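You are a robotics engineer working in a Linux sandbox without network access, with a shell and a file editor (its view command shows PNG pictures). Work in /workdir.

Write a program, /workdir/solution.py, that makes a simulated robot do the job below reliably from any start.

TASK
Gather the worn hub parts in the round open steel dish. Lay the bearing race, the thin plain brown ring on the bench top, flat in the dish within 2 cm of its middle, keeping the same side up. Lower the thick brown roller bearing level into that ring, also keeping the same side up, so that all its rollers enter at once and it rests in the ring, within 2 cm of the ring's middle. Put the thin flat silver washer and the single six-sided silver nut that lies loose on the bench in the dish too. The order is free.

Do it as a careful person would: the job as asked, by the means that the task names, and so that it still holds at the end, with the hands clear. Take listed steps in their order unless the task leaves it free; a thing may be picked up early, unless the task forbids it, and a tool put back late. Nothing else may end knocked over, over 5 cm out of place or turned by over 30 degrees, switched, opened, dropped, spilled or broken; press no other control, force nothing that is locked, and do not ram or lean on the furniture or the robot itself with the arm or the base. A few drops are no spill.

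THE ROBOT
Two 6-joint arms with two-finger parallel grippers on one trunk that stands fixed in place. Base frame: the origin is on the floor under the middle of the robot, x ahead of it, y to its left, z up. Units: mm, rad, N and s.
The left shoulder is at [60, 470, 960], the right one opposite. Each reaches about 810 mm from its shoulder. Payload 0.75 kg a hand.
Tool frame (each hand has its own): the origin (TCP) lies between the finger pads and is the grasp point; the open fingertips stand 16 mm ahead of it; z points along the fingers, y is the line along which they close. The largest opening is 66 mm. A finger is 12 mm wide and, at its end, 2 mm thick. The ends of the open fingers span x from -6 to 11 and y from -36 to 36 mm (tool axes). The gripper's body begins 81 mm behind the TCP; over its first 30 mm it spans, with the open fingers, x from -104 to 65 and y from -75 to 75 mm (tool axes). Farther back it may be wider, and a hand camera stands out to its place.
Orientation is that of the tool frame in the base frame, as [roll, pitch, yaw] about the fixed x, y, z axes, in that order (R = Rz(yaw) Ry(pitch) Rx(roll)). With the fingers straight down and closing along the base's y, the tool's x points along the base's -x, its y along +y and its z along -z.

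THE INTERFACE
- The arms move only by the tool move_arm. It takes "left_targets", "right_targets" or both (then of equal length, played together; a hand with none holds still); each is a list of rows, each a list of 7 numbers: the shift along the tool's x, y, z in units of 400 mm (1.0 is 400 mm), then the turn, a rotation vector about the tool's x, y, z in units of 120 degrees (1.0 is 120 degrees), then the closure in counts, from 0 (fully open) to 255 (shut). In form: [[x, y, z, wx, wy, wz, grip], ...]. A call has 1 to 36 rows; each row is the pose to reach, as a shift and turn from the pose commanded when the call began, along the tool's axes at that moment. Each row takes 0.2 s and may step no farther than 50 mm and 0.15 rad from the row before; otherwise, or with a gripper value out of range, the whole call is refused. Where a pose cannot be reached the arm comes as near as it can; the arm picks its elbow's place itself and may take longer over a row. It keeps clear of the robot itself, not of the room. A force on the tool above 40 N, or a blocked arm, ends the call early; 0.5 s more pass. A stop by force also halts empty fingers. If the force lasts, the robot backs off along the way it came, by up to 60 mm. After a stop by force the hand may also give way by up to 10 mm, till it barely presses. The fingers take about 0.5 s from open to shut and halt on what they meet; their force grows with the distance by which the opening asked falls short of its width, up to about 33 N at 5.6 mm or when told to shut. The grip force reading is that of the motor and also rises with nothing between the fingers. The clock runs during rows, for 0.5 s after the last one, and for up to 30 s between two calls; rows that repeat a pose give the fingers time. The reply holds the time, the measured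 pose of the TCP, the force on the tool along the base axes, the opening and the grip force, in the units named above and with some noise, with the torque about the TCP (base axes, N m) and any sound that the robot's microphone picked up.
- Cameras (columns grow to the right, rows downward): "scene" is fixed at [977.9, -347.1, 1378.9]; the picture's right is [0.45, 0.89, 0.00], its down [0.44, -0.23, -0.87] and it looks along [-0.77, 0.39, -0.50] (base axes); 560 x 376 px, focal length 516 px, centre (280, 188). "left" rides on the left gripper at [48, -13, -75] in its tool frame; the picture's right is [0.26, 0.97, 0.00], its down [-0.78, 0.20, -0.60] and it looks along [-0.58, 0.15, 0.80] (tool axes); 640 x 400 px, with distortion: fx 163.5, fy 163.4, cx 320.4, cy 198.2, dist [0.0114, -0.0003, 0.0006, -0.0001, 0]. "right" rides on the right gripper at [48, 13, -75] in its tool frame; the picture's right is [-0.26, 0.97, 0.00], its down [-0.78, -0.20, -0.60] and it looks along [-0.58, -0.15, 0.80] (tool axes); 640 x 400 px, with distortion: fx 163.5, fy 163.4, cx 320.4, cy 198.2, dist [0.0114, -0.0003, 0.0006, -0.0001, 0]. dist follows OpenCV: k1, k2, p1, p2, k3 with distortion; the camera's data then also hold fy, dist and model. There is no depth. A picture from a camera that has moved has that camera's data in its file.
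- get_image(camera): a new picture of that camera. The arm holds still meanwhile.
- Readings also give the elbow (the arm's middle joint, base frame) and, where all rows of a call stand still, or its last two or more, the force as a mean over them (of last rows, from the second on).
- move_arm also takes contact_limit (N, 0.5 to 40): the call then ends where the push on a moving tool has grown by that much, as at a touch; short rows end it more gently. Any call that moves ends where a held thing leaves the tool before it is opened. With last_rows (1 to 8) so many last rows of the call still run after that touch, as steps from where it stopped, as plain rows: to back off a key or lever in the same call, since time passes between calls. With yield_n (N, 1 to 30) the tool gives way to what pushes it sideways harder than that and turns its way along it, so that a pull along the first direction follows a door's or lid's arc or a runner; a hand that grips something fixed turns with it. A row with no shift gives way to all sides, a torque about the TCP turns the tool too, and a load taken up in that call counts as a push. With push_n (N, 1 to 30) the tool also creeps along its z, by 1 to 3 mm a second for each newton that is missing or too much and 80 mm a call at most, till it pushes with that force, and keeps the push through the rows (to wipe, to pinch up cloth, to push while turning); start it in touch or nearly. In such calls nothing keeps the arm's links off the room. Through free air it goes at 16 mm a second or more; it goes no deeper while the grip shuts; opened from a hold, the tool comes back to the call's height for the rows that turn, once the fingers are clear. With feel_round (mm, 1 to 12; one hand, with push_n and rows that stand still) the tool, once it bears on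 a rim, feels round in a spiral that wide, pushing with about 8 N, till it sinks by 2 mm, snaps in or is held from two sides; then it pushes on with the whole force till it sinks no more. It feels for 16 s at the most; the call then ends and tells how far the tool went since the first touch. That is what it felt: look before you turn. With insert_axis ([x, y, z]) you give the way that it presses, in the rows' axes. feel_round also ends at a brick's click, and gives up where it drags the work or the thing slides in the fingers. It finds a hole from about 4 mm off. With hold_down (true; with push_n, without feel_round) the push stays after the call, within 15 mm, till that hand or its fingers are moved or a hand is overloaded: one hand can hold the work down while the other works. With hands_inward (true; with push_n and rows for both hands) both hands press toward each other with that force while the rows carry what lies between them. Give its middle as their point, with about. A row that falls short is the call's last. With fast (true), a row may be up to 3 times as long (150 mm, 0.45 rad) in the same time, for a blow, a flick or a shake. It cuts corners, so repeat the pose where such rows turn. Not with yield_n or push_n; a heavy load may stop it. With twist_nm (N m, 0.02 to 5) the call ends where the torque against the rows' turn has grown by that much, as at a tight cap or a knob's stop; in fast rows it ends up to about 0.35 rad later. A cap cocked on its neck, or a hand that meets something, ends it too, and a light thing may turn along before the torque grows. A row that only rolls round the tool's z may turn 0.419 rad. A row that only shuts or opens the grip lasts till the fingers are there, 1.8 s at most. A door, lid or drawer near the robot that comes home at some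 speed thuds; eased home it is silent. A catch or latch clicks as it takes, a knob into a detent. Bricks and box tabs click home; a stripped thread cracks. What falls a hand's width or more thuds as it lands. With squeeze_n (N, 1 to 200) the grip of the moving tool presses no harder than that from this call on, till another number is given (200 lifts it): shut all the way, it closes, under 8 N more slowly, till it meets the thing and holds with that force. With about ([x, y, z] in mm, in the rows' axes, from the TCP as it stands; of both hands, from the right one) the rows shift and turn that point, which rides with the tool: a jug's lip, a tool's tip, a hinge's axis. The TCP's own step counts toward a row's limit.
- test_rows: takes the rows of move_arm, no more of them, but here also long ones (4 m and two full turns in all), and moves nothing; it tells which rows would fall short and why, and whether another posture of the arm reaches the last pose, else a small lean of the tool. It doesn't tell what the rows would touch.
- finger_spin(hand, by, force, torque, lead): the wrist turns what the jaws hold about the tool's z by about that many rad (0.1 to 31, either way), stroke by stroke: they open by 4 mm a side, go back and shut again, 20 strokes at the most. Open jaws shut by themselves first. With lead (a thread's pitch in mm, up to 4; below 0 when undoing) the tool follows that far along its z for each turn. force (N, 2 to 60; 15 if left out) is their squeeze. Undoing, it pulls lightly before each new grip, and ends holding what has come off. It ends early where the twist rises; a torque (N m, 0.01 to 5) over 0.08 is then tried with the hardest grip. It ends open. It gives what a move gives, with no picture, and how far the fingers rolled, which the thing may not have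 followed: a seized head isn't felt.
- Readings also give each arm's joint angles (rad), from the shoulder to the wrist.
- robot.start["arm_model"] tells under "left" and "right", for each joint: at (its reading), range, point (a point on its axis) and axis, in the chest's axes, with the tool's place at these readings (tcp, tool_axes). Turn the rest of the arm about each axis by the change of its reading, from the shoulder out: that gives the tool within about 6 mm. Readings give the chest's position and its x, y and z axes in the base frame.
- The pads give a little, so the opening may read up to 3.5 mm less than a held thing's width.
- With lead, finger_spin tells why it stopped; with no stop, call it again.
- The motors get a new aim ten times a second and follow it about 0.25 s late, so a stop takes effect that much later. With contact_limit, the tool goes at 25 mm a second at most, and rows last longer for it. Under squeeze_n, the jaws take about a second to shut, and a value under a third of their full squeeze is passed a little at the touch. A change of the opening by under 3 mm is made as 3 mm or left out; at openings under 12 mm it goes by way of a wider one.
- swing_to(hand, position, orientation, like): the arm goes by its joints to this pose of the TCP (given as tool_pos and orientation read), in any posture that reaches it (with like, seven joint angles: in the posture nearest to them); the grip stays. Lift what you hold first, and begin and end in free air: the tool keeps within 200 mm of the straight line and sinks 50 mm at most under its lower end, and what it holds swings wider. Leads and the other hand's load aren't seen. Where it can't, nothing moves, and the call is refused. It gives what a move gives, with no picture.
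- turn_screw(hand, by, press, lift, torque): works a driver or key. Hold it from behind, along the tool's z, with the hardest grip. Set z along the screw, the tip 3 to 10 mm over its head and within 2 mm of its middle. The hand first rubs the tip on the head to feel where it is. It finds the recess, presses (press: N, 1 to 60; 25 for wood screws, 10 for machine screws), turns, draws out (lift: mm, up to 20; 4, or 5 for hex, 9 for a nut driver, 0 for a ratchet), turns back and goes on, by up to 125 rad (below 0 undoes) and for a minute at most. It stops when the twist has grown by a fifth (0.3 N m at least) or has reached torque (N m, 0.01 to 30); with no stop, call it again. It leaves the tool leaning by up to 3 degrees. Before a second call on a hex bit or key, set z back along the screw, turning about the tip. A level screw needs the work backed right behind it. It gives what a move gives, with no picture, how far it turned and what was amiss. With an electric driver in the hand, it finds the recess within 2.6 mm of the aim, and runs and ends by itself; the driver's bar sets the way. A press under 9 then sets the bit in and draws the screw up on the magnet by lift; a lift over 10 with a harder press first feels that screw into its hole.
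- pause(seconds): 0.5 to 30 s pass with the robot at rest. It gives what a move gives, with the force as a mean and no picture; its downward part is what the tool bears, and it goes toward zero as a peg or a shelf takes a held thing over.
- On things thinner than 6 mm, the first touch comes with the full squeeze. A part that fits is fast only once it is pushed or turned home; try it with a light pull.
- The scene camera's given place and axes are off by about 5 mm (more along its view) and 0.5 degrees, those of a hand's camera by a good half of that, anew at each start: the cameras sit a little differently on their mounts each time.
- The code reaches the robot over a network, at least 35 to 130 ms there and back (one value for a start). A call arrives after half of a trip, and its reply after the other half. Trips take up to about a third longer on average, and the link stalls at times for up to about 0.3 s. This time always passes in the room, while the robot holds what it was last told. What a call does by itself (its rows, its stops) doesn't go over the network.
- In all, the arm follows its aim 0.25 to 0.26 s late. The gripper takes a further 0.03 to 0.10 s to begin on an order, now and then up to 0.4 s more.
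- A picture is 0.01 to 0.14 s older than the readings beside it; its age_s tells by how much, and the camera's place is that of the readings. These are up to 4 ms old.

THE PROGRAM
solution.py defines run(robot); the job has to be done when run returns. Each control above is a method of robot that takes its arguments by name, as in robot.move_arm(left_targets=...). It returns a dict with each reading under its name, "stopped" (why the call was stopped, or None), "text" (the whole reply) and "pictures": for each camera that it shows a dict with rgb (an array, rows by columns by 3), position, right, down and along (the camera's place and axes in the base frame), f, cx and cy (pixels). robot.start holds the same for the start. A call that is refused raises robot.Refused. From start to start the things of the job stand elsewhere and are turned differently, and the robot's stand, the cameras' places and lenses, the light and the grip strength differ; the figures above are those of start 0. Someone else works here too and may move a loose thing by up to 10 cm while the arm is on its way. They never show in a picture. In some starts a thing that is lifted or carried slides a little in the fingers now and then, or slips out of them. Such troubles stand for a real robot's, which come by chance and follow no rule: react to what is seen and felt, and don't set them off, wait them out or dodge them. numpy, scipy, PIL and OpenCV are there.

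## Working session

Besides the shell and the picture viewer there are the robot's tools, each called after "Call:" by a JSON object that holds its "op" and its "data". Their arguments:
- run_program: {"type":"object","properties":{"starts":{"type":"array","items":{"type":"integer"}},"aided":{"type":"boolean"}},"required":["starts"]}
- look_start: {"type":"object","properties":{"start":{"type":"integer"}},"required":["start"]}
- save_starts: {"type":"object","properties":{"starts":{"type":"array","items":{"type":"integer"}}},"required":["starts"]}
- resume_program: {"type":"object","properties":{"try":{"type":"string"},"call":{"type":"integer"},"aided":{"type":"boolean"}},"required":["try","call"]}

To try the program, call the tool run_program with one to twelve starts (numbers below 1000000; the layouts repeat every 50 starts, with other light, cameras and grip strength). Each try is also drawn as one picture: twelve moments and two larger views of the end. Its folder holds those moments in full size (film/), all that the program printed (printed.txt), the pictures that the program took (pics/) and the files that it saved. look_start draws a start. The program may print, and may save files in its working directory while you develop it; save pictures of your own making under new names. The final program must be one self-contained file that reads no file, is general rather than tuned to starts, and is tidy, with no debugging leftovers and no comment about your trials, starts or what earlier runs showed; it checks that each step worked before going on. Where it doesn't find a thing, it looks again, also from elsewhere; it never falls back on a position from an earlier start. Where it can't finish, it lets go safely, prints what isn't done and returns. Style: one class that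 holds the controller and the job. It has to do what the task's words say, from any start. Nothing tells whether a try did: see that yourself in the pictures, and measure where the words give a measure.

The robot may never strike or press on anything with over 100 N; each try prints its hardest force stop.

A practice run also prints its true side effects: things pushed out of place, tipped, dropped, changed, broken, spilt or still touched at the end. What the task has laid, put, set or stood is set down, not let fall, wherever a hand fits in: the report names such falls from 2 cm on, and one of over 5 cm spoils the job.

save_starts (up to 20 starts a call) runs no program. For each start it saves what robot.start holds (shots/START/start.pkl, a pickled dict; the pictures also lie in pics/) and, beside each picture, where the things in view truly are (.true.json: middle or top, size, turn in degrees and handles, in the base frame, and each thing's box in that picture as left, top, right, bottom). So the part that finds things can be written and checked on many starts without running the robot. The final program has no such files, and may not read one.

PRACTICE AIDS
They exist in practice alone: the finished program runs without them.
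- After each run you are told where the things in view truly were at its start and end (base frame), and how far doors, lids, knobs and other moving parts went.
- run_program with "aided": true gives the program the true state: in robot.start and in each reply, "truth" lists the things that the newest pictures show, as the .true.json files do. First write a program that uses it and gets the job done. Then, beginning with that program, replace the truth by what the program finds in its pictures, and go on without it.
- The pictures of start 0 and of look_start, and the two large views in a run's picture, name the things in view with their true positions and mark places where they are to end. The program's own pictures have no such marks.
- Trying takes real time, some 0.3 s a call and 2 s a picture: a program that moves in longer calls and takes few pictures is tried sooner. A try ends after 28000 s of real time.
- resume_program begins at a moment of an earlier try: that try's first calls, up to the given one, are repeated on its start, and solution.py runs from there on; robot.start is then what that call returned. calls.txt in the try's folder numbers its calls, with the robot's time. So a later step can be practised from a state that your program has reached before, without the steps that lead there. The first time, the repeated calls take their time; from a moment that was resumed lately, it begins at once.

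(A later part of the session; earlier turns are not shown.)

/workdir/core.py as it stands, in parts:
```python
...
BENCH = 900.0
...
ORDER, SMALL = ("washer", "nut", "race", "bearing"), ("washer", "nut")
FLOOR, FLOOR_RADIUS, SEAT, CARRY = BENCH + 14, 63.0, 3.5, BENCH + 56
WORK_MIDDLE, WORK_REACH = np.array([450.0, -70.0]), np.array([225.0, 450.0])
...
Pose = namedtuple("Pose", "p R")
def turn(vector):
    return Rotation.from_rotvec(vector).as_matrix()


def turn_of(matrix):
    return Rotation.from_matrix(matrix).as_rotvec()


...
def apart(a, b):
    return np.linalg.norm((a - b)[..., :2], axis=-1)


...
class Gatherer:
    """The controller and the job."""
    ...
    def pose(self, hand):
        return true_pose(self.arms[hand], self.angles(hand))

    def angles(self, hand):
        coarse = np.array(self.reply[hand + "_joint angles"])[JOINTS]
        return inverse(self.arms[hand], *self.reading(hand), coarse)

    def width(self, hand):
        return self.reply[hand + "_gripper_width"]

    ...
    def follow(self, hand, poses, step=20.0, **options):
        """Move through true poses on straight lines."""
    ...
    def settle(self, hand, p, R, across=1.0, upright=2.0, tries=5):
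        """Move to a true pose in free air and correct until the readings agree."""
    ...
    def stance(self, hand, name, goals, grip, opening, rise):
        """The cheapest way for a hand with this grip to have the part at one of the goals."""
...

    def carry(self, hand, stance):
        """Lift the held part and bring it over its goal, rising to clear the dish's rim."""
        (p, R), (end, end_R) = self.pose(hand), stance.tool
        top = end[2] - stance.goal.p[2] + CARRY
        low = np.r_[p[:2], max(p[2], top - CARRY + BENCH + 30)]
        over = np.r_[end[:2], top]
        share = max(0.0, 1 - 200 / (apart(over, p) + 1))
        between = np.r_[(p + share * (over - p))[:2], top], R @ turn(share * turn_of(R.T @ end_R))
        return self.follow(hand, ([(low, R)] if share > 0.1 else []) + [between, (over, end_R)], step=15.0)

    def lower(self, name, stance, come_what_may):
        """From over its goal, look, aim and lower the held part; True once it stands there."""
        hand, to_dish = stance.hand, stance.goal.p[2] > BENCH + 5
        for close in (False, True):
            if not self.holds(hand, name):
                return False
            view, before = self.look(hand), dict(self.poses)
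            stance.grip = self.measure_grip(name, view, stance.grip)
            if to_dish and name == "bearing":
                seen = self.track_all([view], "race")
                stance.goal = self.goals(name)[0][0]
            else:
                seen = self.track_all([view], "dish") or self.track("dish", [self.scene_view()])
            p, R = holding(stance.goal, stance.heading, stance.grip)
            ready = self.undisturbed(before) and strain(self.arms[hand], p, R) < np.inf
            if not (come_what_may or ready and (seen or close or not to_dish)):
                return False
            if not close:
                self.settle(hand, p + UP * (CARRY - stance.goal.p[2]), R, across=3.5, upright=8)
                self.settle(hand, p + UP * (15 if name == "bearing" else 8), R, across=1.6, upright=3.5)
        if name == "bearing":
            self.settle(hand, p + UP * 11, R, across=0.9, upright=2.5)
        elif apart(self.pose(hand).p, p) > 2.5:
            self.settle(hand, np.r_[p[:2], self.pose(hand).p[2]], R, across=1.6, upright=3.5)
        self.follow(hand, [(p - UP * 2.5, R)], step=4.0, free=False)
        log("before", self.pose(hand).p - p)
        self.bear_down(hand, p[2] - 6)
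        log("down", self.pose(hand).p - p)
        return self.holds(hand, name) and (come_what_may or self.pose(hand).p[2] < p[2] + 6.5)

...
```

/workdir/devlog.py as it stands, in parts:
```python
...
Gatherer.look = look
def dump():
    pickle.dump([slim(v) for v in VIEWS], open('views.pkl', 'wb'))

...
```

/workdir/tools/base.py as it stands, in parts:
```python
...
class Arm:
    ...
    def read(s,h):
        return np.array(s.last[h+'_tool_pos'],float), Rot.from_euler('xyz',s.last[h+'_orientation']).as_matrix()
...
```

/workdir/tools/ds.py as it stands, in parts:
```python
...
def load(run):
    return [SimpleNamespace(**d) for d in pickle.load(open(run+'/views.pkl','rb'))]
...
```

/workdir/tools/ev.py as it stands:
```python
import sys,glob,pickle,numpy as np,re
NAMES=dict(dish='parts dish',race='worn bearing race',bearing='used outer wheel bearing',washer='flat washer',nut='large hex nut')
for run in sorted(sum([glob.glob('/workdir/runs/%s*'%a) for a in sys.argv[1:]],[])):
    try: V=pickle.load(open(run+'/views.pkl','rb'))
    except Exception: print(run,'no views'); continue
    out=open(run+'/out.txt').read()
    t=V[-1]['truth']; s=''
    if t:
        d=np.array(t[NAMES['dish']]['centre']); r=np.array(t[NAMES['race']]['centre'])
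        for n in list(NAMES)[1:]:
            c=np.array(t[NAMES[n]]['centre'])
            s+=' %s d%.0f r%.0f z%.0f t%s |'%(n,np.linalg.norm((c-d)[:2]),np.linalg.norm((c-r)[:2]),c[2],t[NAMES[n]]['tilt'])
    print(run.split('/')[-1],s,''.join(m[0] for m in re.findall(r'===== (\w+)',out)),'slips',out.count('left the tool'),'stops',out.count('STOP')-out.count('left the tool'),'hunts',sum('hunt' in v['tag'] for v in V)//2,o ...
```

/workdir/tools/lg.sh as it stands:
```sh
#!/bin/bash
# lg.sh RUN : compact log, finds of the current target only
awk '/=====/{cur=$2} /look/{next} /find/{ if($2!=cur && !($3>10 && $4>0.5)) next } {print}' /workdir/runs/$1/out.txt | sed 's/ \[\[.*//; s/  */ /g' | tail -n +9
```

```bash
cd /workdir && python3 tools/ev.py 018; tools/lg.sh 018_start50 | cut -c1-170; python3 - <<'E'
import pickle,numpy as np
V=pickle.load(open('/workdir/runs/018_start50/views.pkl','rb'))
for v in V:
    t=v['truth']
    print(v['call'],v['tag'],[ (k[:6],t[k]['centre']) for k in ('parts dish','flat washer','large hex nut','worn bearing race','used outer wheel bearing') if k in t])
E
```

```text
018_start50  race d4 r0 z921 t0 | bearing d4 r0 z926 t3 | washer d47 r51 z915 t0 | nut d49 r52 z919 t0 | wnrrb slips 1 stops 0 hunts 1 All parts are in the dish.
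018_start54  race d11 r0 z921 t0 | bearing d11 r0 z927 t2 | washer d45 r56 z915 t0 | nut d44 r49 z919 t0 | wnrbb slips 0 stops 0 hunts 0 All parts are in the dish.
018_start55  race d14 r0 z921 t0 | bearing d13 r1 z927 t2 | washer d46 r57 z915 t0 | nut d51 r57 z919 t0 | wwnrb slips 0 stops 0 hunts 1 All parts are in the dish.
018_start59  race d16 r0 z921 t0 | bearing d16 r1 z927 t3 | washer d46 r62 z915 t0 | nut d49 r50 z919 t0 | wnrbb slips 1 stops 0 hunts 1 All parts are in the dish.
018_start65  race d11 r0 z921 t0 | bearing d11 r0 z926 t1 | washer d44 r55 z915 t0 | nut d44 r50 z919 t0 | wnrb slips 0 stops 0 hunts 0 All parts are in the dish.
018_start70  race d10 r0 z921 t0 | bearing d10 r0 z926 t1 | washer d45 r54 z915 t0 | nut d48 r51 z919 t0 | wwnrb slips 1 stops 0 hunts 1 All parts are in the dish.
018_start74  race d8 r0 z921 t0 | bearing d8 r0 z927 t1 | washer d45 r51 z915 t0 | nut d46 r46 z919 t0 | wwwnrrbbbb slips 4 stops 0 hunts 4 All parts are in the dish.
018_start76  race d13 r0 z921 t0 | bearing d13 r0 z926 t1 | washer d42 r53 z915 t0 | nut d51 r55 z919 t0 | wnrb slips 0 stops 0 hunts 0 All parts are in the dish.
 find dish [225. 450.] 0.90 [529.2 -1.9 900. ] 0.00
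 find race [225. 450.] 0.92 [332.9 105.9 900. ] 0.00
 find bearing [225. 450.] 0.87 [ 337.8 -156.9 900. ] 0.00
 find washer [225. 450.] 1.32 [384.7 14. 900. ] 0.00
 find nut [225. 450.] 1.30 [369.6 -98.8 900. ] 0.00
 ===== washer 1 False
 plan washer 12.48 ('right', array([13., 45.]), '0.5 9.3')
 16 t31 r to [ 376.8 2.3 1014.5] err [-1.5 0.3 -5. ] [-0.3 0.6 0.2] el 0.79 F [-16 -24 -11] w 66.1 0.1
 find washer 7 1.14 [384.6 13.9 900. ] 0.00
 18 t34 r to [386.9 17.3 944.9] err [-1.4 -0.3 -4.4] [-0.5 0.1 0.2] el 0.89 F [ 0 -1 5] w 66.1 0.1
 find washer 7 1.19 [384.6 13.9 900. ] 0.00
 21 t38 r to [386.9 17.2 920.9] err [-0.6 -0.3 -2. ] [-0.1 0.1 0.1] el 0.95 F [3 3 5] w 39.9 0.0
 22 t39 r nu [386.9 17.2 920.9] err [-0.9 -0.1 -2.2] [-0.2 0.3 0.1] el 0.95 F [-15 -22 -4] w 39.9 0.0
 23 t40 r nu [386.9 17.2 920.9] err [ 0.4 -0.2 -1.6] [-0.3 0.1 -0.4] el 0.94 F [-13 -18 -3] w 39.9 0.0
 24 t41 r to [386.9 17.2 912.9] err [0.3 0.4 4.5] [ 0.4 -0.1 -0. ] el 0.96 F [14 18 9] w 40.3 0.4
 closed 24.70 22.50 [ 2.4 -0.1 0.4]
 26 t46 r to [569.6 8.3 972.6] err [ 3.1 -3.3 -2.1] [-0.2 0.2 -0.2] el 0.67 F [-22 -22 -4] w 23.9 23.5
 28 t48 r nu [569.6 8.3 972.6] err [ 1. 0.1 -0.3] [-0. 0.2 -0.2] el 0.66 F [-6 -8 -1] w 23.9 23.1
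 29 t50 r to [569.6 8.3 938.6] err [-1. 1.9 -1.4] [0.4 0.1 0.2] el 0.78 F [5 6 7] w 23.9 23.4
 30 t51 r nu [569.6 8.3 938.6] err [-0.1 1. -1.3] [ 0.1 -0.2 0.3] el 0.78 F [4 4 4] w 23.9 22.7
 33 t53 r to [569.6 8.3 928.1] err [0.6 1.2 3.5] [ 0.1 -0.6 0.2] el 0.80 F [10 13 10] w 23.9 23.1
 before [0.6 1.2 1. ]
 34 t54 r to [570.2 9.5 928.6] err [0.9 1.1 2.9] [ 0.3 -0.6 0.2] el 0.80 F [15 17 12] w 23.9 22.9
 down [1.5 2.3 0.9]
 36 t58 r to [ 532.1 -7.1 1022.6] err [-0.5 1.9 -6.2] [-0.4 0.2 -0.1] el 0.93 F [15 18 0] w 31.2 0.0
 find washer 7 0.53 [575.1 11.6 914. ] 0.00
 ===== nut 1 False
 plan nut 9.35 ('left', array([45., 45.]), '2.1 7.2')
 39 t65 r to [ 330. -400. 1100.] err [ 1.6 -0.9 2.8] [-0.2 -0.5 0.1] el 1.76 F [9 4 4] w 66.1 0.0
 40 t69 l to [334.7 -68. 998.4] err [-2.4 -0.1 -4.6] [ 0.4 0.5 -0. ] el 1.35 F [-6 19 -2] w 66.1 0.1
 find nut 7 1.02 [369.4 -98.7 900. ] 0.00
 42 t72 l to [366.4 -96. 947.1] err [ 1.2 2. -2.2] [0.5 0.4 0.1] el 1.22 F [-10 21 0] w 66.1 0.0
 find nut 7 1.03 [369.5 -98.7 900. ] 0.00
 45 t75 l to [366.4 -96. 919.1] err [-0.3 -0.3 -1.6] [ 0.1 0.6 -0.1] el 1.25 F [ 3 -5 7] w 38.0 0.4
 closed 18.20 23.00 [-0.2 -0.8 -1.6]
 47 t81 l to [560.7 -33.1 975.1] err [ 0.8 2.6 -5.7] [0.7 0.3 0.5] el 0.69 F [-26 25 -6] w 17.9 23.0
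 49 t83 l to [560.7 -33.1 941.1] err [ 1.2 1.3 -3. ] [ 0.3 -0. 0.3] el 0.78 F [ 4 -6 6] w 17.9 23.6
 50 t84 l nu [560.7 -33.1 941.1] err [ 0.7 0.7 -0.9] [ 0.5 0.3 -0.2] el 0.76 F [-24 24 -4] w 17.9 23.3
 52 t86 l to [560.7 -33.1 930.6] err [2. 0.1 0.9] [-0.2 -0.3 0.3] el 0.80 F [ 24 -24 3] w 17.9 22.8
 before [ 2. 0.1 -1.6]
 53 t87 l to [562.7 -33. 928.5] err [ 0.3 -0.9 2.9] [-0.3 -0.3 0. ] el 0.80 F [ 5 -6 9] w 17.9 23.2
 down [ 2.3 -0.8 -1.7]
 55 t92 l to [ 532.6 -3.5 1023.1] err [ 0. -0.6 -7.9] [0.4 0.2 0.1] el 0.97 F [ 22 -21 4] w 27.0 0.1
 find nut 7 0.76 [565.3 -35.3 914. ] 0.00
 ===== race 1 False
 plan race 3.67 ('right', array([33., 33.]), '0.9 2.8')
 58 t98 l to [ 330. 400. 1100.] err [-0.7 0.4 1.4] [ 0.6 -0.8 -0.1] el 1.78 F [13 -4 7] w 66.1 0.0
 59 t103 r to [ 344.9 61.2 1006.3] err [ 0.5 0. -0.6] [0.1 0.3 0.1] el 1.15 F [-11 -20 -6] w 66.1 0.1
 find race 7 0.76 [333.4 105.6 900. ] 0.00
 61 t106 r to [359.3 90.4 949.4] err [ 0.1 -0.6 -0.6] [0.1 0.1 0.2] el 1.07 F [ -7 -14 -1] w 66.1 0.0
 find race 7 0.74 [333.3 105.7 900. ] 0.00
 64 t109 r to [359.2 90.5 921.4] err [-0.6 -1.1 -1.8] [-0.3 0.1 0.1] el 1.13 F [4 6 6] w 23.6 0.2
 65 t110 r nu [359.2 90.5 921.4] err [-0.4 0.9 -1.1] [-0.2 -0.1 0.1] el 1.12 F [-11 -23 -2] w 23.6 0.0
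 closed 5.70 23.10 [-0.3 1.6 -0.5]
 STOP 67 move_arm stopped in row 6 (right hand): the held thing left the tool; the commanded pose is now the measured one
 67 t113 r to [532.2 -30.5 977.4] err [-148.3 105.1 -4.5] [-0.4 0.2 33.9] el 1.01 F [-2 -4 0] w 0.0 17.8
 69 t117 r to [ 366.6 47.3 1037.4] err [ 0.6 0.9 -6.3] [-0.4 0.2 0.3] el 1.05 F [13 20 4] w 12.9 0.1
 71 t123 r to [ 330. -400. 1100.] err [1.3 0.3 2. ] [-0.5 -1. 0.5] el 1.76 F [ 3 2 -4] w 65.7 0.1
 72 t126 l to [ 351.7 102.6 1040. ] err [ 2.1 0.8 -3.4] [0.1 0.2 0.4] el 1.29 F [-11 16 -9] w 66.1 0.0
 74 t130 l to [ 362.3 111.3 1040. ] err [ 0.8 0.6 -2.1] [0. 0.6 0.1] el 1.28 F [-14 16 -9] w 66.1 0.0
 find race 140 0.92 [344.8 93.8 900. ] 0.00
 find race 140 0.30 [509.5 -32.5 914. ] 0.00
 HUNT race [344.8 93.8 900. ] 0 TRUE [345.0, 93.0, 907.0] 0 [900.0, 914.0]
 ===== race 2 False
 plan race 3.58 ('right', array([33., 33.]), '0.9 2.7')
 76 t135 l to [ 330. 400. 1100.] err [ 0.3 -0.4 -1.6] [ 0.7 -0.1 0.6] el 1.78 F [12 -4 7] w 66.1 0.1
 77 t139 r to [ 355.6 48.8 1006.3] err [-2. 1.9 -6. ] [-0.4 0.4 0.6] el 1.18 F [-10 -19 -5] w 65.7 0.0
 find race 7 0.70 [344.8 93.7 900. ] 0.00
 79 t142 r to [370.4 77.9 949.4] err [-3.8 1.3 -4.1] [-0.2 0.4 0.5] el 1.11 F [-12 -21 -4] w 65.7 0.0
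 80 t143 r nu [370.4 77.9 949.4] err [1.1 0.1 0.3] [-0.5 0.2 0.3] el 1.09 F [-6 -6 1] w 65.7 0.0
 find race 7 0.68 [344.9 93.7 900. ] 0.00
 83 t146 r to [370.5 77.8 921.4] err [-2.2 1.1 0.2] [-0.3 -0. 0.4] el 1.16 F [4 4 6] w 24.3 0.0
 84 t147 r nu [370.5 77.8 921.4] err [ 0.5 -1. -3.2] [-0.2 -0. 0.3] el 1.17 F [3 6 5] w 24.3 0.1
 85 t148 r nu [370.5 77.8 921.4] err [-1.7 -0.2 -2.4] [-0.3 0.2 -0.1] el 1.16 F [-11 -20 -3] w 24.3 0.0
 86 t149 r nu [370.5 77.8 921.4] err [ 0.6 -0.8 -0.1] [-0.3 0.2 -0.1] el 1.16 F [-11 -16 -2] w 24.3 0.1
 closed 6.50 22.30 [ 0.6 -0.6 0.1]
 88 t155 r to [530.8 -29.6 977.4] err [-0.1 1.1 -1.9] [0.1 0.1 0. ] el 0.86 F [-21 -22 -8] w 6.5 23.4
 grip race 0.71 [-0.5 -1.6 -1. ] [-2.7 0.1 -0. ]
 90 t157 r nu [530.9 -28.9 976.9] err [1.1 1.8 1.1] [-1.1 0.5 -0. ] el 0.83 F [-22 -21 -8] w 6.5 23.2
 91 t158 r to [530.9 -28.9 942.9] err [-0.3 -0.7 -7.4] [-0.7 0.5 -0.1] el 0.98 F [22 22 1] w 6.5 23.2
 92 t159 r nu [530.9 -28.9 942.9] err [0.7 0. 1.5] [-0.5 0.6 -0.2] el 0.95 F [-6 -8 -9] w 6.5 23.2
 grip race 0.63 [ 0.5 0. -0.3] [-1. -1.4 -0. ]
 94 t161 r to [531.1 -29.3 932.3] err [2.4 1.1 2.9] [ 0.3 -0.6 0. ] el 0.97 F [0 2 8] w 6.5 23.3
 before [2.4 1.1 0.4]
 95 t162 r to [533.4 -28.2 932.2] err [0.5 0.4 3. ] [ 0.2 -0.1 0. ] el 0.96 F [ 3 4 10] w 6.5 23.4
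 down [2.8 1.5 0.4]
 97 t166 r to [ 507.4 -45.2 1032.6] err [ 0.9 2.8 -5.6] [0.3 0. 0.4] el 0.94 F [18 18 4] w 13.3 0.1
 find race 7 0.80 [523.2 0. 914. ] 0.00
 ===== bearing 1 False
 plan bearing 2.66 ('left', array([39., 39.]), '1.6 1.0')
 100 t173 r to [ 330. -400. 1100.] err [2. 0.6 3. ] [-0.5 -0.9 0. ] el 1.75 F [12 4 7] w 66.1 0.1
 101 t178 l to [ 321.1 -119.5 1003.2] err [-1.5 0.6 -4.4] [ 0.3 0.8 -0.3] el 1.03 F [-8 18 -2] w 66.1 0.2
 find bearing 7 0.80 [ 337.9 -157. 900. ] 0.00
 103 t180 l to [ 336.4 -153.7 954.6] err [-1.6 -0.5 -3.6] [ 0. 0.5 -0.3] el 0.83 F [-10 25 -3] w 66.1 0.1
 find bearing 7 0.87 [ 337.6 -156.9 900. ] 0.00
 106 t184 l to [ 336.2 -153.6 926.6] err [ 0.1 -3.3 -1.1] [-0.6 -0.1 -0.3] el 0.89 F [ 3 -6 6] w 66.1 0.0
 107 t185 l nu [ 336.2 -153.6 926.6] err [ 1.3 -2.2 4.5] [0.3 0.1 0.2] el 0.85 F [-12 30 -4] w 66.1 0.1
 108 t186 l nu [ 336.2 -153.6 926.6] err [ 0. -2.8 1.9] [ 0.2 0.1 -0. ] el 0.86 F [ 4 -10 6] w 66.1 0.1
 109 t187 l nu [ 336.2 -153.6 926.6] err [ 4.3 1.4 -0.3] [0.7 0.8 0.5] el 0.86 F [ 3 -10 4] w 66.1 0.1
 110 t188 l nu [ 336.2 -153.6 926.6] err [-0.4 -1.2 -0.3] [ 0.7 0.2 -0.2] el 0.87 F [ 5 -11 5] w 66.1 0.0
 closed 55.50 23.10 [-0.3 -1.1 -0.4]
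 112 t194 l to [520.7 2.6 982.6] err [ 1.9 2.1 -11.8] [0.7 0.8 0.4] el 1.00 F [-16 16 -8] w 55.5 22.6
 grip bearing 0.82 [-2.5 0.2 1.6] [ 0.4 -0.6 0. ]
 114 t196 l to [522.7 0.6 981. ] err [-1. -2.9 -1.7] [ 0.2 0.2 -0.4] el 0.95 F [-20 21 -7] w 55.5 23.0
 grip bearing 0.84 [ 0.8 0.2 -0.4] [-0. -0.4 -0. ]
 find dish 125 0.64 [585. 38.8 900. ] 0.00
 116 t199 l to [577.7 42.9 981.4] err [ 3. 2.5 -3.6] [ 0.5 -0.2 0.1] el 0.84 F [-25 21 -7] w 55.5 23.2
 grip bearing 0.84 [-0. 0. -0.] [ 0.2 0.1 -0. ]
 118 t201 l to [578. 42.8 957.9] err [-0.5 0.1 -2. ] [ 0.1 0.2 -0.1] el 0.91 F [ 8 -7 5] w 55.5 22.9
 grip bearing 0.84 [ 0.4 0. -0.1] [ 0.1 -0.1 0. ]
 120 t203 l to [577.8 42.8 940.6] err [ 0.6 -1.1 5.2] [-0.1 -0.4 0. ] el 0.94 F [ 4 -2 10] w 55.5 22.9
 before [ 0.6 -1.1 2.7]
 121 t204 l to [578.4 41.7 942.8] err [ 0.6 -0.4 2.9] [-0.3 -0.3 -0. ] el 0.94 F [12 -9 12] w 55.5 23.4
 down [ 1.3 -1.6 2.5]
 123 t209 l to [ 550.7 65.2 1032.6] err [-0.2 -2.3 -8.2] [ 0.1 0.8 -0.1] el 1.00 F [ 21 -20 4] w 65.7 0.1
 126 t213 l to [ 509.3 75.6 1040. ] err [-0.8 -0.8 0.8] [-0.1 0.1 0. ] el 0.80 F [-21 22 -11] w 65.7 0.1
 find bearing 7 0.75 [581.9 39.6 917.5] 0.00
 128 t218 l to [ 330. 400. 1100.] err [-0.2 -0.1 1. ] [ 0.1 -0.8 0.3] el 1.78 F [12 -5 7] w 65.7 0.0
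All parts are in the dish.
1 survey  [('parts ', [530.0, -3.0, 921.0]), ('flat w', [385.0, 13.0, 901.0]), ('large ', [370.0, -100.0, 905.0]), ('worn b', [333.0, 105.0, 907.0]), ('used o', [338.0, -158.0, 908.0])]
3 survey  [('parts ', [530.0, -3.0, 921.0]), ('flat w', [385.0, 13.0, 901.0]), ('large ', [370.0, -100.0, 905.0]), ('worn b', [333.0, 105.0, 907.0]), ('used o', [338.0, -158.0, 908.0])]
5 survey  [('parts ', [530.0, -3.0, 921.0]), ('flat w', [385.0, 13.0, 901.0]), ('large ', [370.0, -100.0, 905.0]), ('worn b', [333.0, 105.0, 907.0]), ('used o', [338.0, -158.0, 908.0])]
7 survey  [('parts ', [530.0, -3.0, 921.0]), ('flat w', [385.0, 13.0, 901.0]), ('large ', [370.0, -100.0, 905.0]), ('worn b', [333.0, 105.0, 907.0]), ('used o', [338.0, -158.0, 908.0])]
10 survey  [('parts ', [530.0, -3.0, 921.0]), ('flat w', [385.0, 13.0, 901.0]), ('large ', [370.0, -100.0, 905.0]), ('worn b', [333.0, 105.0, 907.0]), ('used o', [338.0, -158.0, 908.0])]
12 survey  [('parts ', [530.0, -3.0, 921.0]), ('flat w', [385.0, 13.0, 901.0]), ('large ', [370.0, -100.0, 905.0]), ('worn b', [333.0, 105.0, 907.0]), ('used o', [338.0, -158.0, 908.0])]
14 survey  [('parts ', [530.0, -3.0, 921.0]), ('flat w', [385.0, 13.0, 901.0]), ('large ', [370.0, -100.0, 905.0]), ('worn b', [333.0, 105.0, 907.0]), ('used o', [338.0, -158.0, 908.0])]
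17 pick washer [('parts ', [530.0, -3.0, 921.0]), ('flat w', [385.0, 13.0, 901.0]), ('large ', [370.0, -100.0, 905.0]), ('worn b', [333.0, 105.0, 907.0]), ('used o', [338.0, -158.0, 908.0])]
19 pick washer [('parts ', [530.0, -3.0, 921.0]), ('flat w', [385.0, 13.0, 901.0]), ('large ', [370.0, -100.0, 905.0]), ('worn b', [333.0, 105.0, 907.0]), ('used o', [338.0, -158.0, 908.0])]
27 put washer [('parts ', [530.0, -3.0, 921.0]), ('flat w', [578.0, 6.0, 955.0]), ('large ', [370.0, -100.0, 905.0]), ('worn b', [333.0, 105.0, 907.0]), ('used o', [338.0, -158.0, 908.0])]
31 put washer [('parts ', [530.0, -3.0, 921.0]), ('flat w', [574.0, 10.0, 921.0]), ('large ', [370.0, -100.0, 905.0]), ('worn b', [333.0, 105.0, 907.0]), ('used o', [338.0, -158.0, 908.0])]
32 put washer [('parts ', [530.0, -3.0, 921.0]), ('flat w', [574.0, 10.0, 921.0]), ('large ', [370.0, -100.0, 905.0]), ('worn b', [333.0, 105.0, 907.0]), ('used o', [338.0, -158.0, 908.0])]
38 confirm washer [('parts ', [530.0, -3.0, 921.0]), ('flat w', [575.0, 10.0, 915.0]), ('large ', [370.0, -100.0, 905.0]), ('worn b', [333.0, 105.0, 907.0]), ('used o', [338.0, -158.0, 908.0])]
41 pick nut [('parts ', [530.0, -3.0, 921.0]), ('flat w', [575.0, 10.0, 915.0]), ('large ', [370.0, -100.0, 905.0]), ('worn b', [333.0, 105.0, 907.0]), ('used o', [338.0, -158.0, 908.0])]
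43 pick nut [('parts ', [530.0, -3.0, 921.0]), ('flat w', [575.0, 10.0, 915.0]), ('large ', [370.0, -100.0, 905.0]), ('worn b', [333.0, 105.0, 907.0]), ('used o', [338.0, -158.0, 908.0])]
48 put nut [('parts ', [530.0, -3.0, 921.0]), ('flat w', [575.0, 10.0, 915.0]), ('large ', [563.0, -33.0, 958.0]), ('worn b', [333.0, 105.0, 907.0]), ('used o', [338.0, -158.0, 908.0])]
51 put nut [('parts ', [530.0, -3.0, 921.0]), ('flat w', [575.0, 10.0, 915.0]), ('large ', [564.0, -35.0, 928.0]), ('worn b', [333.0, 105.0, 907.0]), ('used o', [338.0, -158.0, 908.0])]
57 confirm nut [('parts ', [530.0, -3.0, 921.0]), ('flat w', [575.0, 10.0, 915.0]), ('large ', [566.0, -36.0, 919.0]), ('worn b', [333.0, 105.0, 907.0]), ('used o', [338.0, -158.0, 908.0])]
60 pick race [('parts ', [530.0, -3.0, 921.0]), ('flat w', [575.0, 10.0, 915.0]), ('large ', [566.0, -36.0, 919.0]), ('worn b', [333.0, 105.0, 907.0]), ('used o', [338.0, -158.0, 908.0])]
62 pick race [('parts ', [530.0, -3.0, 921.0]), ('flat w', [575.0, 10.0, 915.0]), ('large ', [566.0, -36.0, 919.0]), ('worn b', [333.0, 105.0, 907.0]), ('used o', [338.0, -158.0, 908.0])]
73 hunt race [('parts ', [530.0, -3.0, 921.0]), ('flat w', [575.0, 10.0, 915.0]), ('large ', [566.0, -36.0, 919.0]), ('worn b', [345.0, 93.0, 907.0]), ('used o', [338.0, -158.0, 908.0])]
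75 hunt race [('parts ', [530.0, -3.0, 921.0]), ('flat w', [575.0, 10.0, 915.0]), ('large ', [566.0, -36.0, 919.0]), ('worn b', [345.0, 93.0, 907.0]), ('used o', [338.0, -158.0, 908.0])]
78 pick race [('parts ', [530.0, -3.0, 921.0]), ('flat w', [575.0, 10.0, 915.0]), ('large ', [566.0, -36.0, 919.0]), ('worn b', [345.0, 93.0, 907.0]), ('used o', [338.0, -158.0, 908.0])]
81 pick race [('parts ', [530.0, -3.0, 921.0]), ('flat w', [575.0, 10.0, 915.0]), ('large ', [566.0, -36.0, 919.0]), ('worn b', [345.0, 93.0, 907.0]), ('used o', [338.0, -158.0, 908.0])]
89 put race [('parts ', [530.0, -3.0, 921.0]), ('flat w', [575.0, 10.0, 915.0]), ('large ', [566.0, -36.0, 919.0]), ('worn b', [521.0, -1.0, 961.0]), ('used o', [338.0, -158.0, 908.0])]
93 put race [('parts ', [530.0, -3.0, 921.0]), ('flat w', [575.0, 10.0, 915.0]), ('large ', [566.0, -36.0, 919.0]), ('worn b', [522.0, -2.0, 930.0]), ('used o', [338.0, -158.0, 908.0])]
99 confirm race [('parts ', [530.0, -3.0, 921.0]), ('flat w', [575.0, 11.0, 915.0]), ('large ', [566.0, -36.0, 919.0]), ('worn b', [524.0, -1.0, 921.0]), ('used o', [338.0, -158.0, 908.0])]
102 pick bearing [('parts ', [530.0, -3.0, 921.0]), ('flat w', [575.0, 11.0, 915.0]), ('large ', [566.0, -36.0, 919.0]), ('worn b', [524.0, -1.0, 921.0]), ('used o', [338.0, -158.0, 908.0])]
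104 pick bearing [('parts ', [530.0, -3.0, 921.0]), ('flat w', [575.0, 11.0, 915.0]), ('large ', [566.0, -36.0, 919.0]), ('worn b', [524.0, -1.0, 921.0]), ('used o', [338.0, -158.0, 908.0])]
113 put bearing [('parts ', [586.0, 38.0, 921.0]), ('flat w', [632.0, 48.0, 915.0]), ('large ', [619.0, 2.0, 919.0]), ('worn b', [580.0, 41.0, 921.0]), ('used o', [525.0, 1.0, 954.0])]
115 put bearing [('parts ', [586.0, 38.0, 921.0]), ('flat w', [632.0, 48.0, 915.0]), ('large ', [619.0, 2.0, 919.0]), ('worn b', [580.0, 41.0, 921.0]), ('used o', [524.0, -5.0, 962.0])]
117 put bearing [('parts ', [586.0, 38.0, 921.0]), ('flat w', [632.0, 48.0, 915.0]), ('large ', [619.0, 2.0, 919.0]), ('worn b', [580.0, 41.0, 921.0]), ('used o', [583.0, 43.0, 960.0])]
119 put bearing [('parts ', [586.0, 38.0, 921.0]), ('flat w', [632.0, 48.0, 915.0]), ('large ', [619.0, 2.0, 919.0]), ('worn b', [580.0, 41.0, 921.0]), ('used o', [580.0, 41.0, 938.0])]
125 confirm bearing [('parts ', [586.0, 38.0, 921.0]), ('flat w', [632.0, 48.0, 915.0]), ('large ', [619.0, 2.0, 919.0]), ('worn b', [582.0, 39.0, 921.0]), ('used o', [582.0, 39.0, 926.0])]
127 confirm bearing [('parts ', [586.0, 38.0, 921.0]), ('flat w', [632.0, 48.0, 915.0]), ('large ', [619.0, 2.0, 919.0]), ('worn b', [582.0, 39.0, 921.0]), ('used o', [582.0, 39.0, 926.0])]
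```

View /workdir/runs/018_start50/film.png

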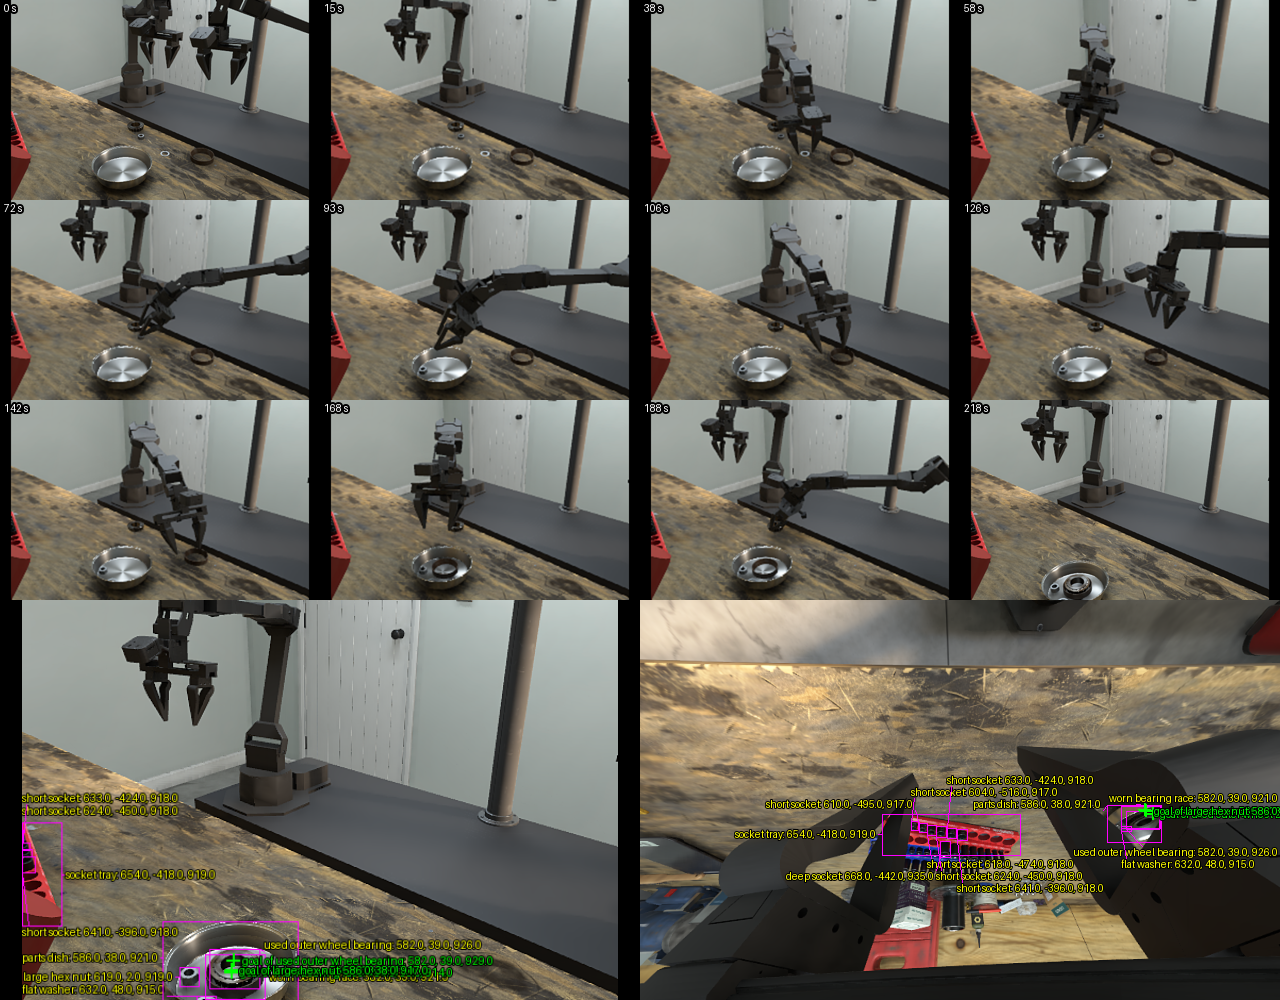

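```bash
cd /workdir && grep -E "^ +(10[1-9]|11[0-9]) t" runs/018_start50/out.txt | sed 's/  */ /g'; python3 - <<'E'
import glob,re,numpy as np
rows=[]
for f in sorted(glob.glob('/workdir/runs/01[5-8]_*/out.txt')):
    L=open(f).read().splitlines(); cur=''
    for i,l in enumerate(L):
        if '=====' in l: cur=l.split()[1]
        if l.strip().startswith('closed'):
            for m in L[i+1:i+3]:
                if 'STOP' in m: break
                g=re.search(r' (\w) to \[(.*?)\] err \[(.*?)\].* w ([\d.]+)',m)
                if g:
                    e=np.array(g.group(3).split(),float); p=np.array(g.group(2).split(),float)
                    if p[2]<1000: rows.append((e[2],f.split('/')[-2],cur,g.group(1),p,m.split('[[')[-1]))
                    break
rows.sort(key=lambda r:r[0])
z=np.array([r[0] for r in rows]); print(len(z),z.mean(),z.std(),np.percentile(z,[1,5,25,50,75,95]))
for r in rows[:14]: print(r)
for n in ('washer','nut','race','bearing'):
    z=np.array([r[0] for r in rows if r[2]==n]); print(n,len(z),z.mean().round(1),z.std().round(1),z.min())
E
```

```text
 101 t178 l to [ 321.1 -119.5 1003.2] err [-1.5 0.6 -4.4] [ 0.3 0.8 -0.3] el 1.03 F [-8 18 -2] w 66.1 0.2 [[20, 24], [3, 16]]
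 103 t180 l to [ 336.4 -153.7 954.6] err [-1.6 -0.5 -3.6] [ 0. 0.5 -0.3] el 0.83 F [-10 25 -3] w 66.1 0.1 [[22, 24], [3, 18]]
 106 t184 l to [ 336.2 -153.6 926.6] err [ 0.1 -3.3 -1.1] [-0.6 -0.1 -0.3] el 0.89 F [ 3 -6 6] w 66.1 0.0 [[24, 24], [-1, 18]]
 107 t185 l nu [ 336.2 -153.6 926.6] err [ 1.3 -2.2 4.5] [0.3 0.1 0.2] el 0.85 F [-12 30 -4] w 66.1 0.1 [[24, 24], [-1, 12]]
 108 t186 l nu [ 336.2 -153.6 926.6] err [ 0. -2.8 1.9] [ 0.2 0.1 -0. ] el 0.86 F [ 4 -10 6] w 66.1 0.1 [[24, 24], [-4, 12]]
 109 t187 l nu [ 336.2 -153.6 926.6] err [ 4.3 1.4 -0.3] [0.7 0.8 0.5] el 0.86 F [ 3 -10 4] w 66.1 0.1 [[24, 24], [-4, 12]]
 110 t188 l nu [ 336.2 -153.6 926.6] err [-0.4 -1.2 -0.3] [ 0.7 0.2 -0.2] el 0.87 F [ 5 -11 5] w 66.1 0.0 [[24, 24], [-4, 12]]
 112 t194 l to [520.7 2.6 982.6] err [ 1.9 2.1 -11.8] [0.7 0.8 0.4] el 1.00 F [-16 16 -8] w 55.5 22.6 [[24, 24], [-4, 13]]
 114 t196 l to [522.7 0.6 981. ] err [-1. -2.9 -1.7] [ 0.2 0.2 -0.4] el 0.95 F [-20 21 -7] w 55.5 23.0 [[24, 24], [-4, 8]]
 116 t199 l to [577.7 42.9 981.4] err [ 3. 2.5 -3.6] [ 0.5 -0.2 0.1] el 0.84 F [-25 21 -7] w 55.5 23.2 [[24, 24], [-4, 8]]
 118 t201 l to [578. 42.8 957.9] err [-0.5 0.1 -2. ] [ 0.1 0.2 -0.1] el 0.91 F [ 8 -7 5] w 55.5 22.9 [[24, 24], [-3, 8]]
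112 -3.6714285714285717 2.4997652951051714 [-11.756  -7.845  -5.025  -3.2    -2.     -0.31 ]
(np.float64(-12.3), '016_start0', 'bearing', 'l', array([519.7,   2.2, 982.6]), '24, 32], [-7, 12]]')
(np.float64(-11.8), '018_start50', 'bearing', 'l', array([520.7,   2.6, 982.6]), '24, 24], [-4, 13]]')
(np.float64(-11.4), '016_start27', 'race', 'r', array([417.2, -21.4, 977.4]), '17, 26], [0, 20]]')
(np.float64(-8.7), '017_start16', 'bearing', 'r', array([525.9,  51.1, 981.6]), '12, 22], [-1, 17]]')
(np.float64(-8.3), '017_start25', 'bearing', 'r', array([549.2,  12.1, 982.1]), '17, 25], [-5, 15]]')
(np.float64(-7.9), '016_start24', 'bearing', 'r', array([494.8,  53.9, 982.1]), '20, 27], [-4, 14]]')
(np.float64(-7.8), '018_start54', 'bearing', 'r', array([ 5.825e+02, -6.000e-01,  9.821e+02]), '10, 23], [-2, 21]]')
(np.float64(-7.6), '016_start25', 'bearing', 'l', array([547.5,  20.8, 982.6]), '12, 29], [7, 17]]')
(np.float64(-7.5), '016_start4', 'bearing', 'r', array([571. ,   7.2, 982.1]), '18, 24], [2, 14]]')
(np.float64(-7.3), '018_start74', 'bearing', 'r', array([485.1,  47.6, 982.6]), '21, 35], [-3, 19]]')
(np.float64(-7.2), '016_start25', 'bearing', 'r', array([547.3,  15.6, 982.1]), '15, 26], [-2, 17]]')
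(np.float64(-7.2), '017_start4', 'bearing', 'r', array([579. ,   1.2, 982.1]), '15, 24], [-1, 16]]')
(np.float64(-7.0), '016_start4', 'bearing', 'l', array([574.5,   9. , 980.9]), '24, 39], [-9, 15]]')
(np.float64(-6.8), '015_start18', 'bearing', 'r', array([ 496. , -191.4,  981.8]), '8, 24], [2, 21]]')
washer 27 -2.7 1.6 -5.9
nut 27 -3.0 1.5 -6.6
race 26 -2.9 2.5 -11.4
bearing 32 -5.7 2.7 -12.3
```

```bash
cd /workdir && ls runs/018_start50; head -c 600 runs/018_start50/calls.txt; python3 - <<'E'
import glob,pickle,numpy as np
for r in sorted(glob.glob('/workdir/runs/01[0-8]_*')):
    try: V=pickle.load(open(r+'/views.pkl','rb'))
    except Exception: continue
    last=None
    for v in V:
        t=v.get('truth',{}).get('parts dish')
        if not t: continue
        c=np.array(t['centre'])
        if last is not None and np.linalg.norm(c-last)>3: print(r.split('/')[-1],v['call'],v['tag'],last,c,round(np.linalg.norm(c-last)))
        last=c
E
```

```text
calls.txt
film
film.png
out.txt
pics
printed.txt
solution.py
views.pkl
1 0.1 s get_image
2 1.6 s move_arm
3 1.7 s get_image
4 3.2 s move_arm
5 3.3 s get_image
6 4.7 s move_arm
7 4.7 s get_image
8 7.5 s move_arm
9 9.0 s move_arm
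10 9.1 s get_image
11 10.7 s move_arm
12 10.7 s get_image
13 12.3 s move_arm
14 12.3 s get_image
15 15.1 s move_arm
16 31.3 s move_arm
17 31.3 s get_image
18 34.2 s move_arm
19 34.2 s get_image
20 36.3 s move_arm
21 37.6 s move_arm
22 38.7 s move_arm
23 39.6 s move_arm
24 41.0 s move_arm
25 42.4 s move_arm
26 46.5 s move_arm
27 46.6 s get_image
28 48.1 s move_arm
29 49.6 s move_arm
30 50.6 s move_arm
31 50.6 s get_image
32 51.2 s get_image018_start50 113 put bearing [530.  -3. 921.] [586.  38. 921.] 69
```

```bash
cd /workdir && python3 - <<'E'
s=open('core.py').read()
old=s[s.index('    def carry(self, hand, stance):'):s.index('    def lower(self, name')]
new='''    def carry(self, hand, stance):
        """Lift the held part and bring it over its goal, making sure of its height before the rim."""
        (p, R), (end, end_R) = self.pose(hand), stance.tool
        top = end[2] - stance.goal.p[2] + CARRY
        low, over = np.r_[p[:2], max(p[2], top - CARRY + BENCH + 30)], np.r_[end[:2], top]
        near_dish = apart(np.linspace(p, over, 40), self.poses["dish"].p) < 150
        share = np.argmax(np.r_[near_dish, True]) / 40
        between = Pose(np.r_[(p + share * (over - p))[:2], top], R @ turn(share * turn_of(R.T @ end_R)))
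        if self.follow(hand, [(low, R)] * (share > 0.1) + [between], step=15.0):
            self.settle(hand, *between, across=8, upright=4, tries=2)
            if self.width(hand) > 0.5:
                self.follow(hand, [(over, end_R)], step=15.0)

'''
s=s.replace(old,new)
s=s.replace('CARRY = BENCH + 14, 63.0, 3.5, BENCH + 56','CARRY = BENCH + 14, 63.0, 3.5, BENCH + 61')
open('core.py','w').write(s)
d=open('devlog.py').read()
d=d.replace("def dump():\n","""DRIVES = []
_drive = Gatherer.drive
def drive(self, hand, path, free=True, **kw):
    arm = self.arms[hand]; rec = dict(hand=hand, start=self.angles(hand), aim0=arm.aim.copy(), path=np.array(path), free=free, closure=arm.closure, part=CUR[0], lags0=arm.lags.copy(), width=self.width(hand), n=self.robot.n)
    r = _drive(self, hand, path, free, **kw)
    rec.update(done=r, now=self.angles(hand), aim1=arm.aim.copy(), played=PLAYED[0], lags1=arm.lags.copy()); DRIVES.append(rec); ARMS.update(self.arms); return r
Gatherer.drive = drive
PLAYED = [None]; ARMS = {}
_play = Gatherer.play
def play(self, hand, aims, **kw):
    r = _play(self, hand, aims, **kw); PLAYED[0] = self.arms[hand].aim.copy(); return r
Gatherer.play = play
def dump():
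    pickle.dump((DRIVES, {h: {k: v for k, v in vars(a).items() if k != 'fixes'} for h, a in ARMS.items()}), open('drives.pkl', 'wb'))
""")
open('devlog.py','w').write(d)
E
cat core.py devlog.py > solution.py; python3 -c "import solution"; grep -n "CARRY\|, 40)" core.py
```

```text
55:FLOOR, FLOOR_RADIUS, SEAT, CARRY = BENCH + 14, 63.0, 3.5, BENCH + 61
954:                puts = [self.stance(hand, name, goals, grip, thing.release, 40) for grip in grips]
986:        up = np.r_[p[:2], max(p[2], min(p[2] + 36, CARRY + 16))]
1020:        self.travel(hand, Pose(np.r_[p[:2], max(p[2] + 30, CARRY)] - 60 * R[:, 2], R))
1052:        top = end[2] - stance.goal.p[2] + CARRY
1053:        low, over = np.r_[p[:2], max(p[2], top - CARRY + BENCH + 30)], np.r_[end[:2], top]
1054:        near_dish = apart(np.linspace(p, over, 40), self.poses["dish"].p) < 150
1080:                self.settle(hand, p + UP * (CARRY - stance.goal.p[2]), R, across=3.5, upright=8)
1103:            again = self.stance(hand, name, self.goals(name), stance.grip, thing.release, 40)
1105:                again = self.stance(hand, name, self.spare_goals(name), stance.grip, thing.release, 40)
```

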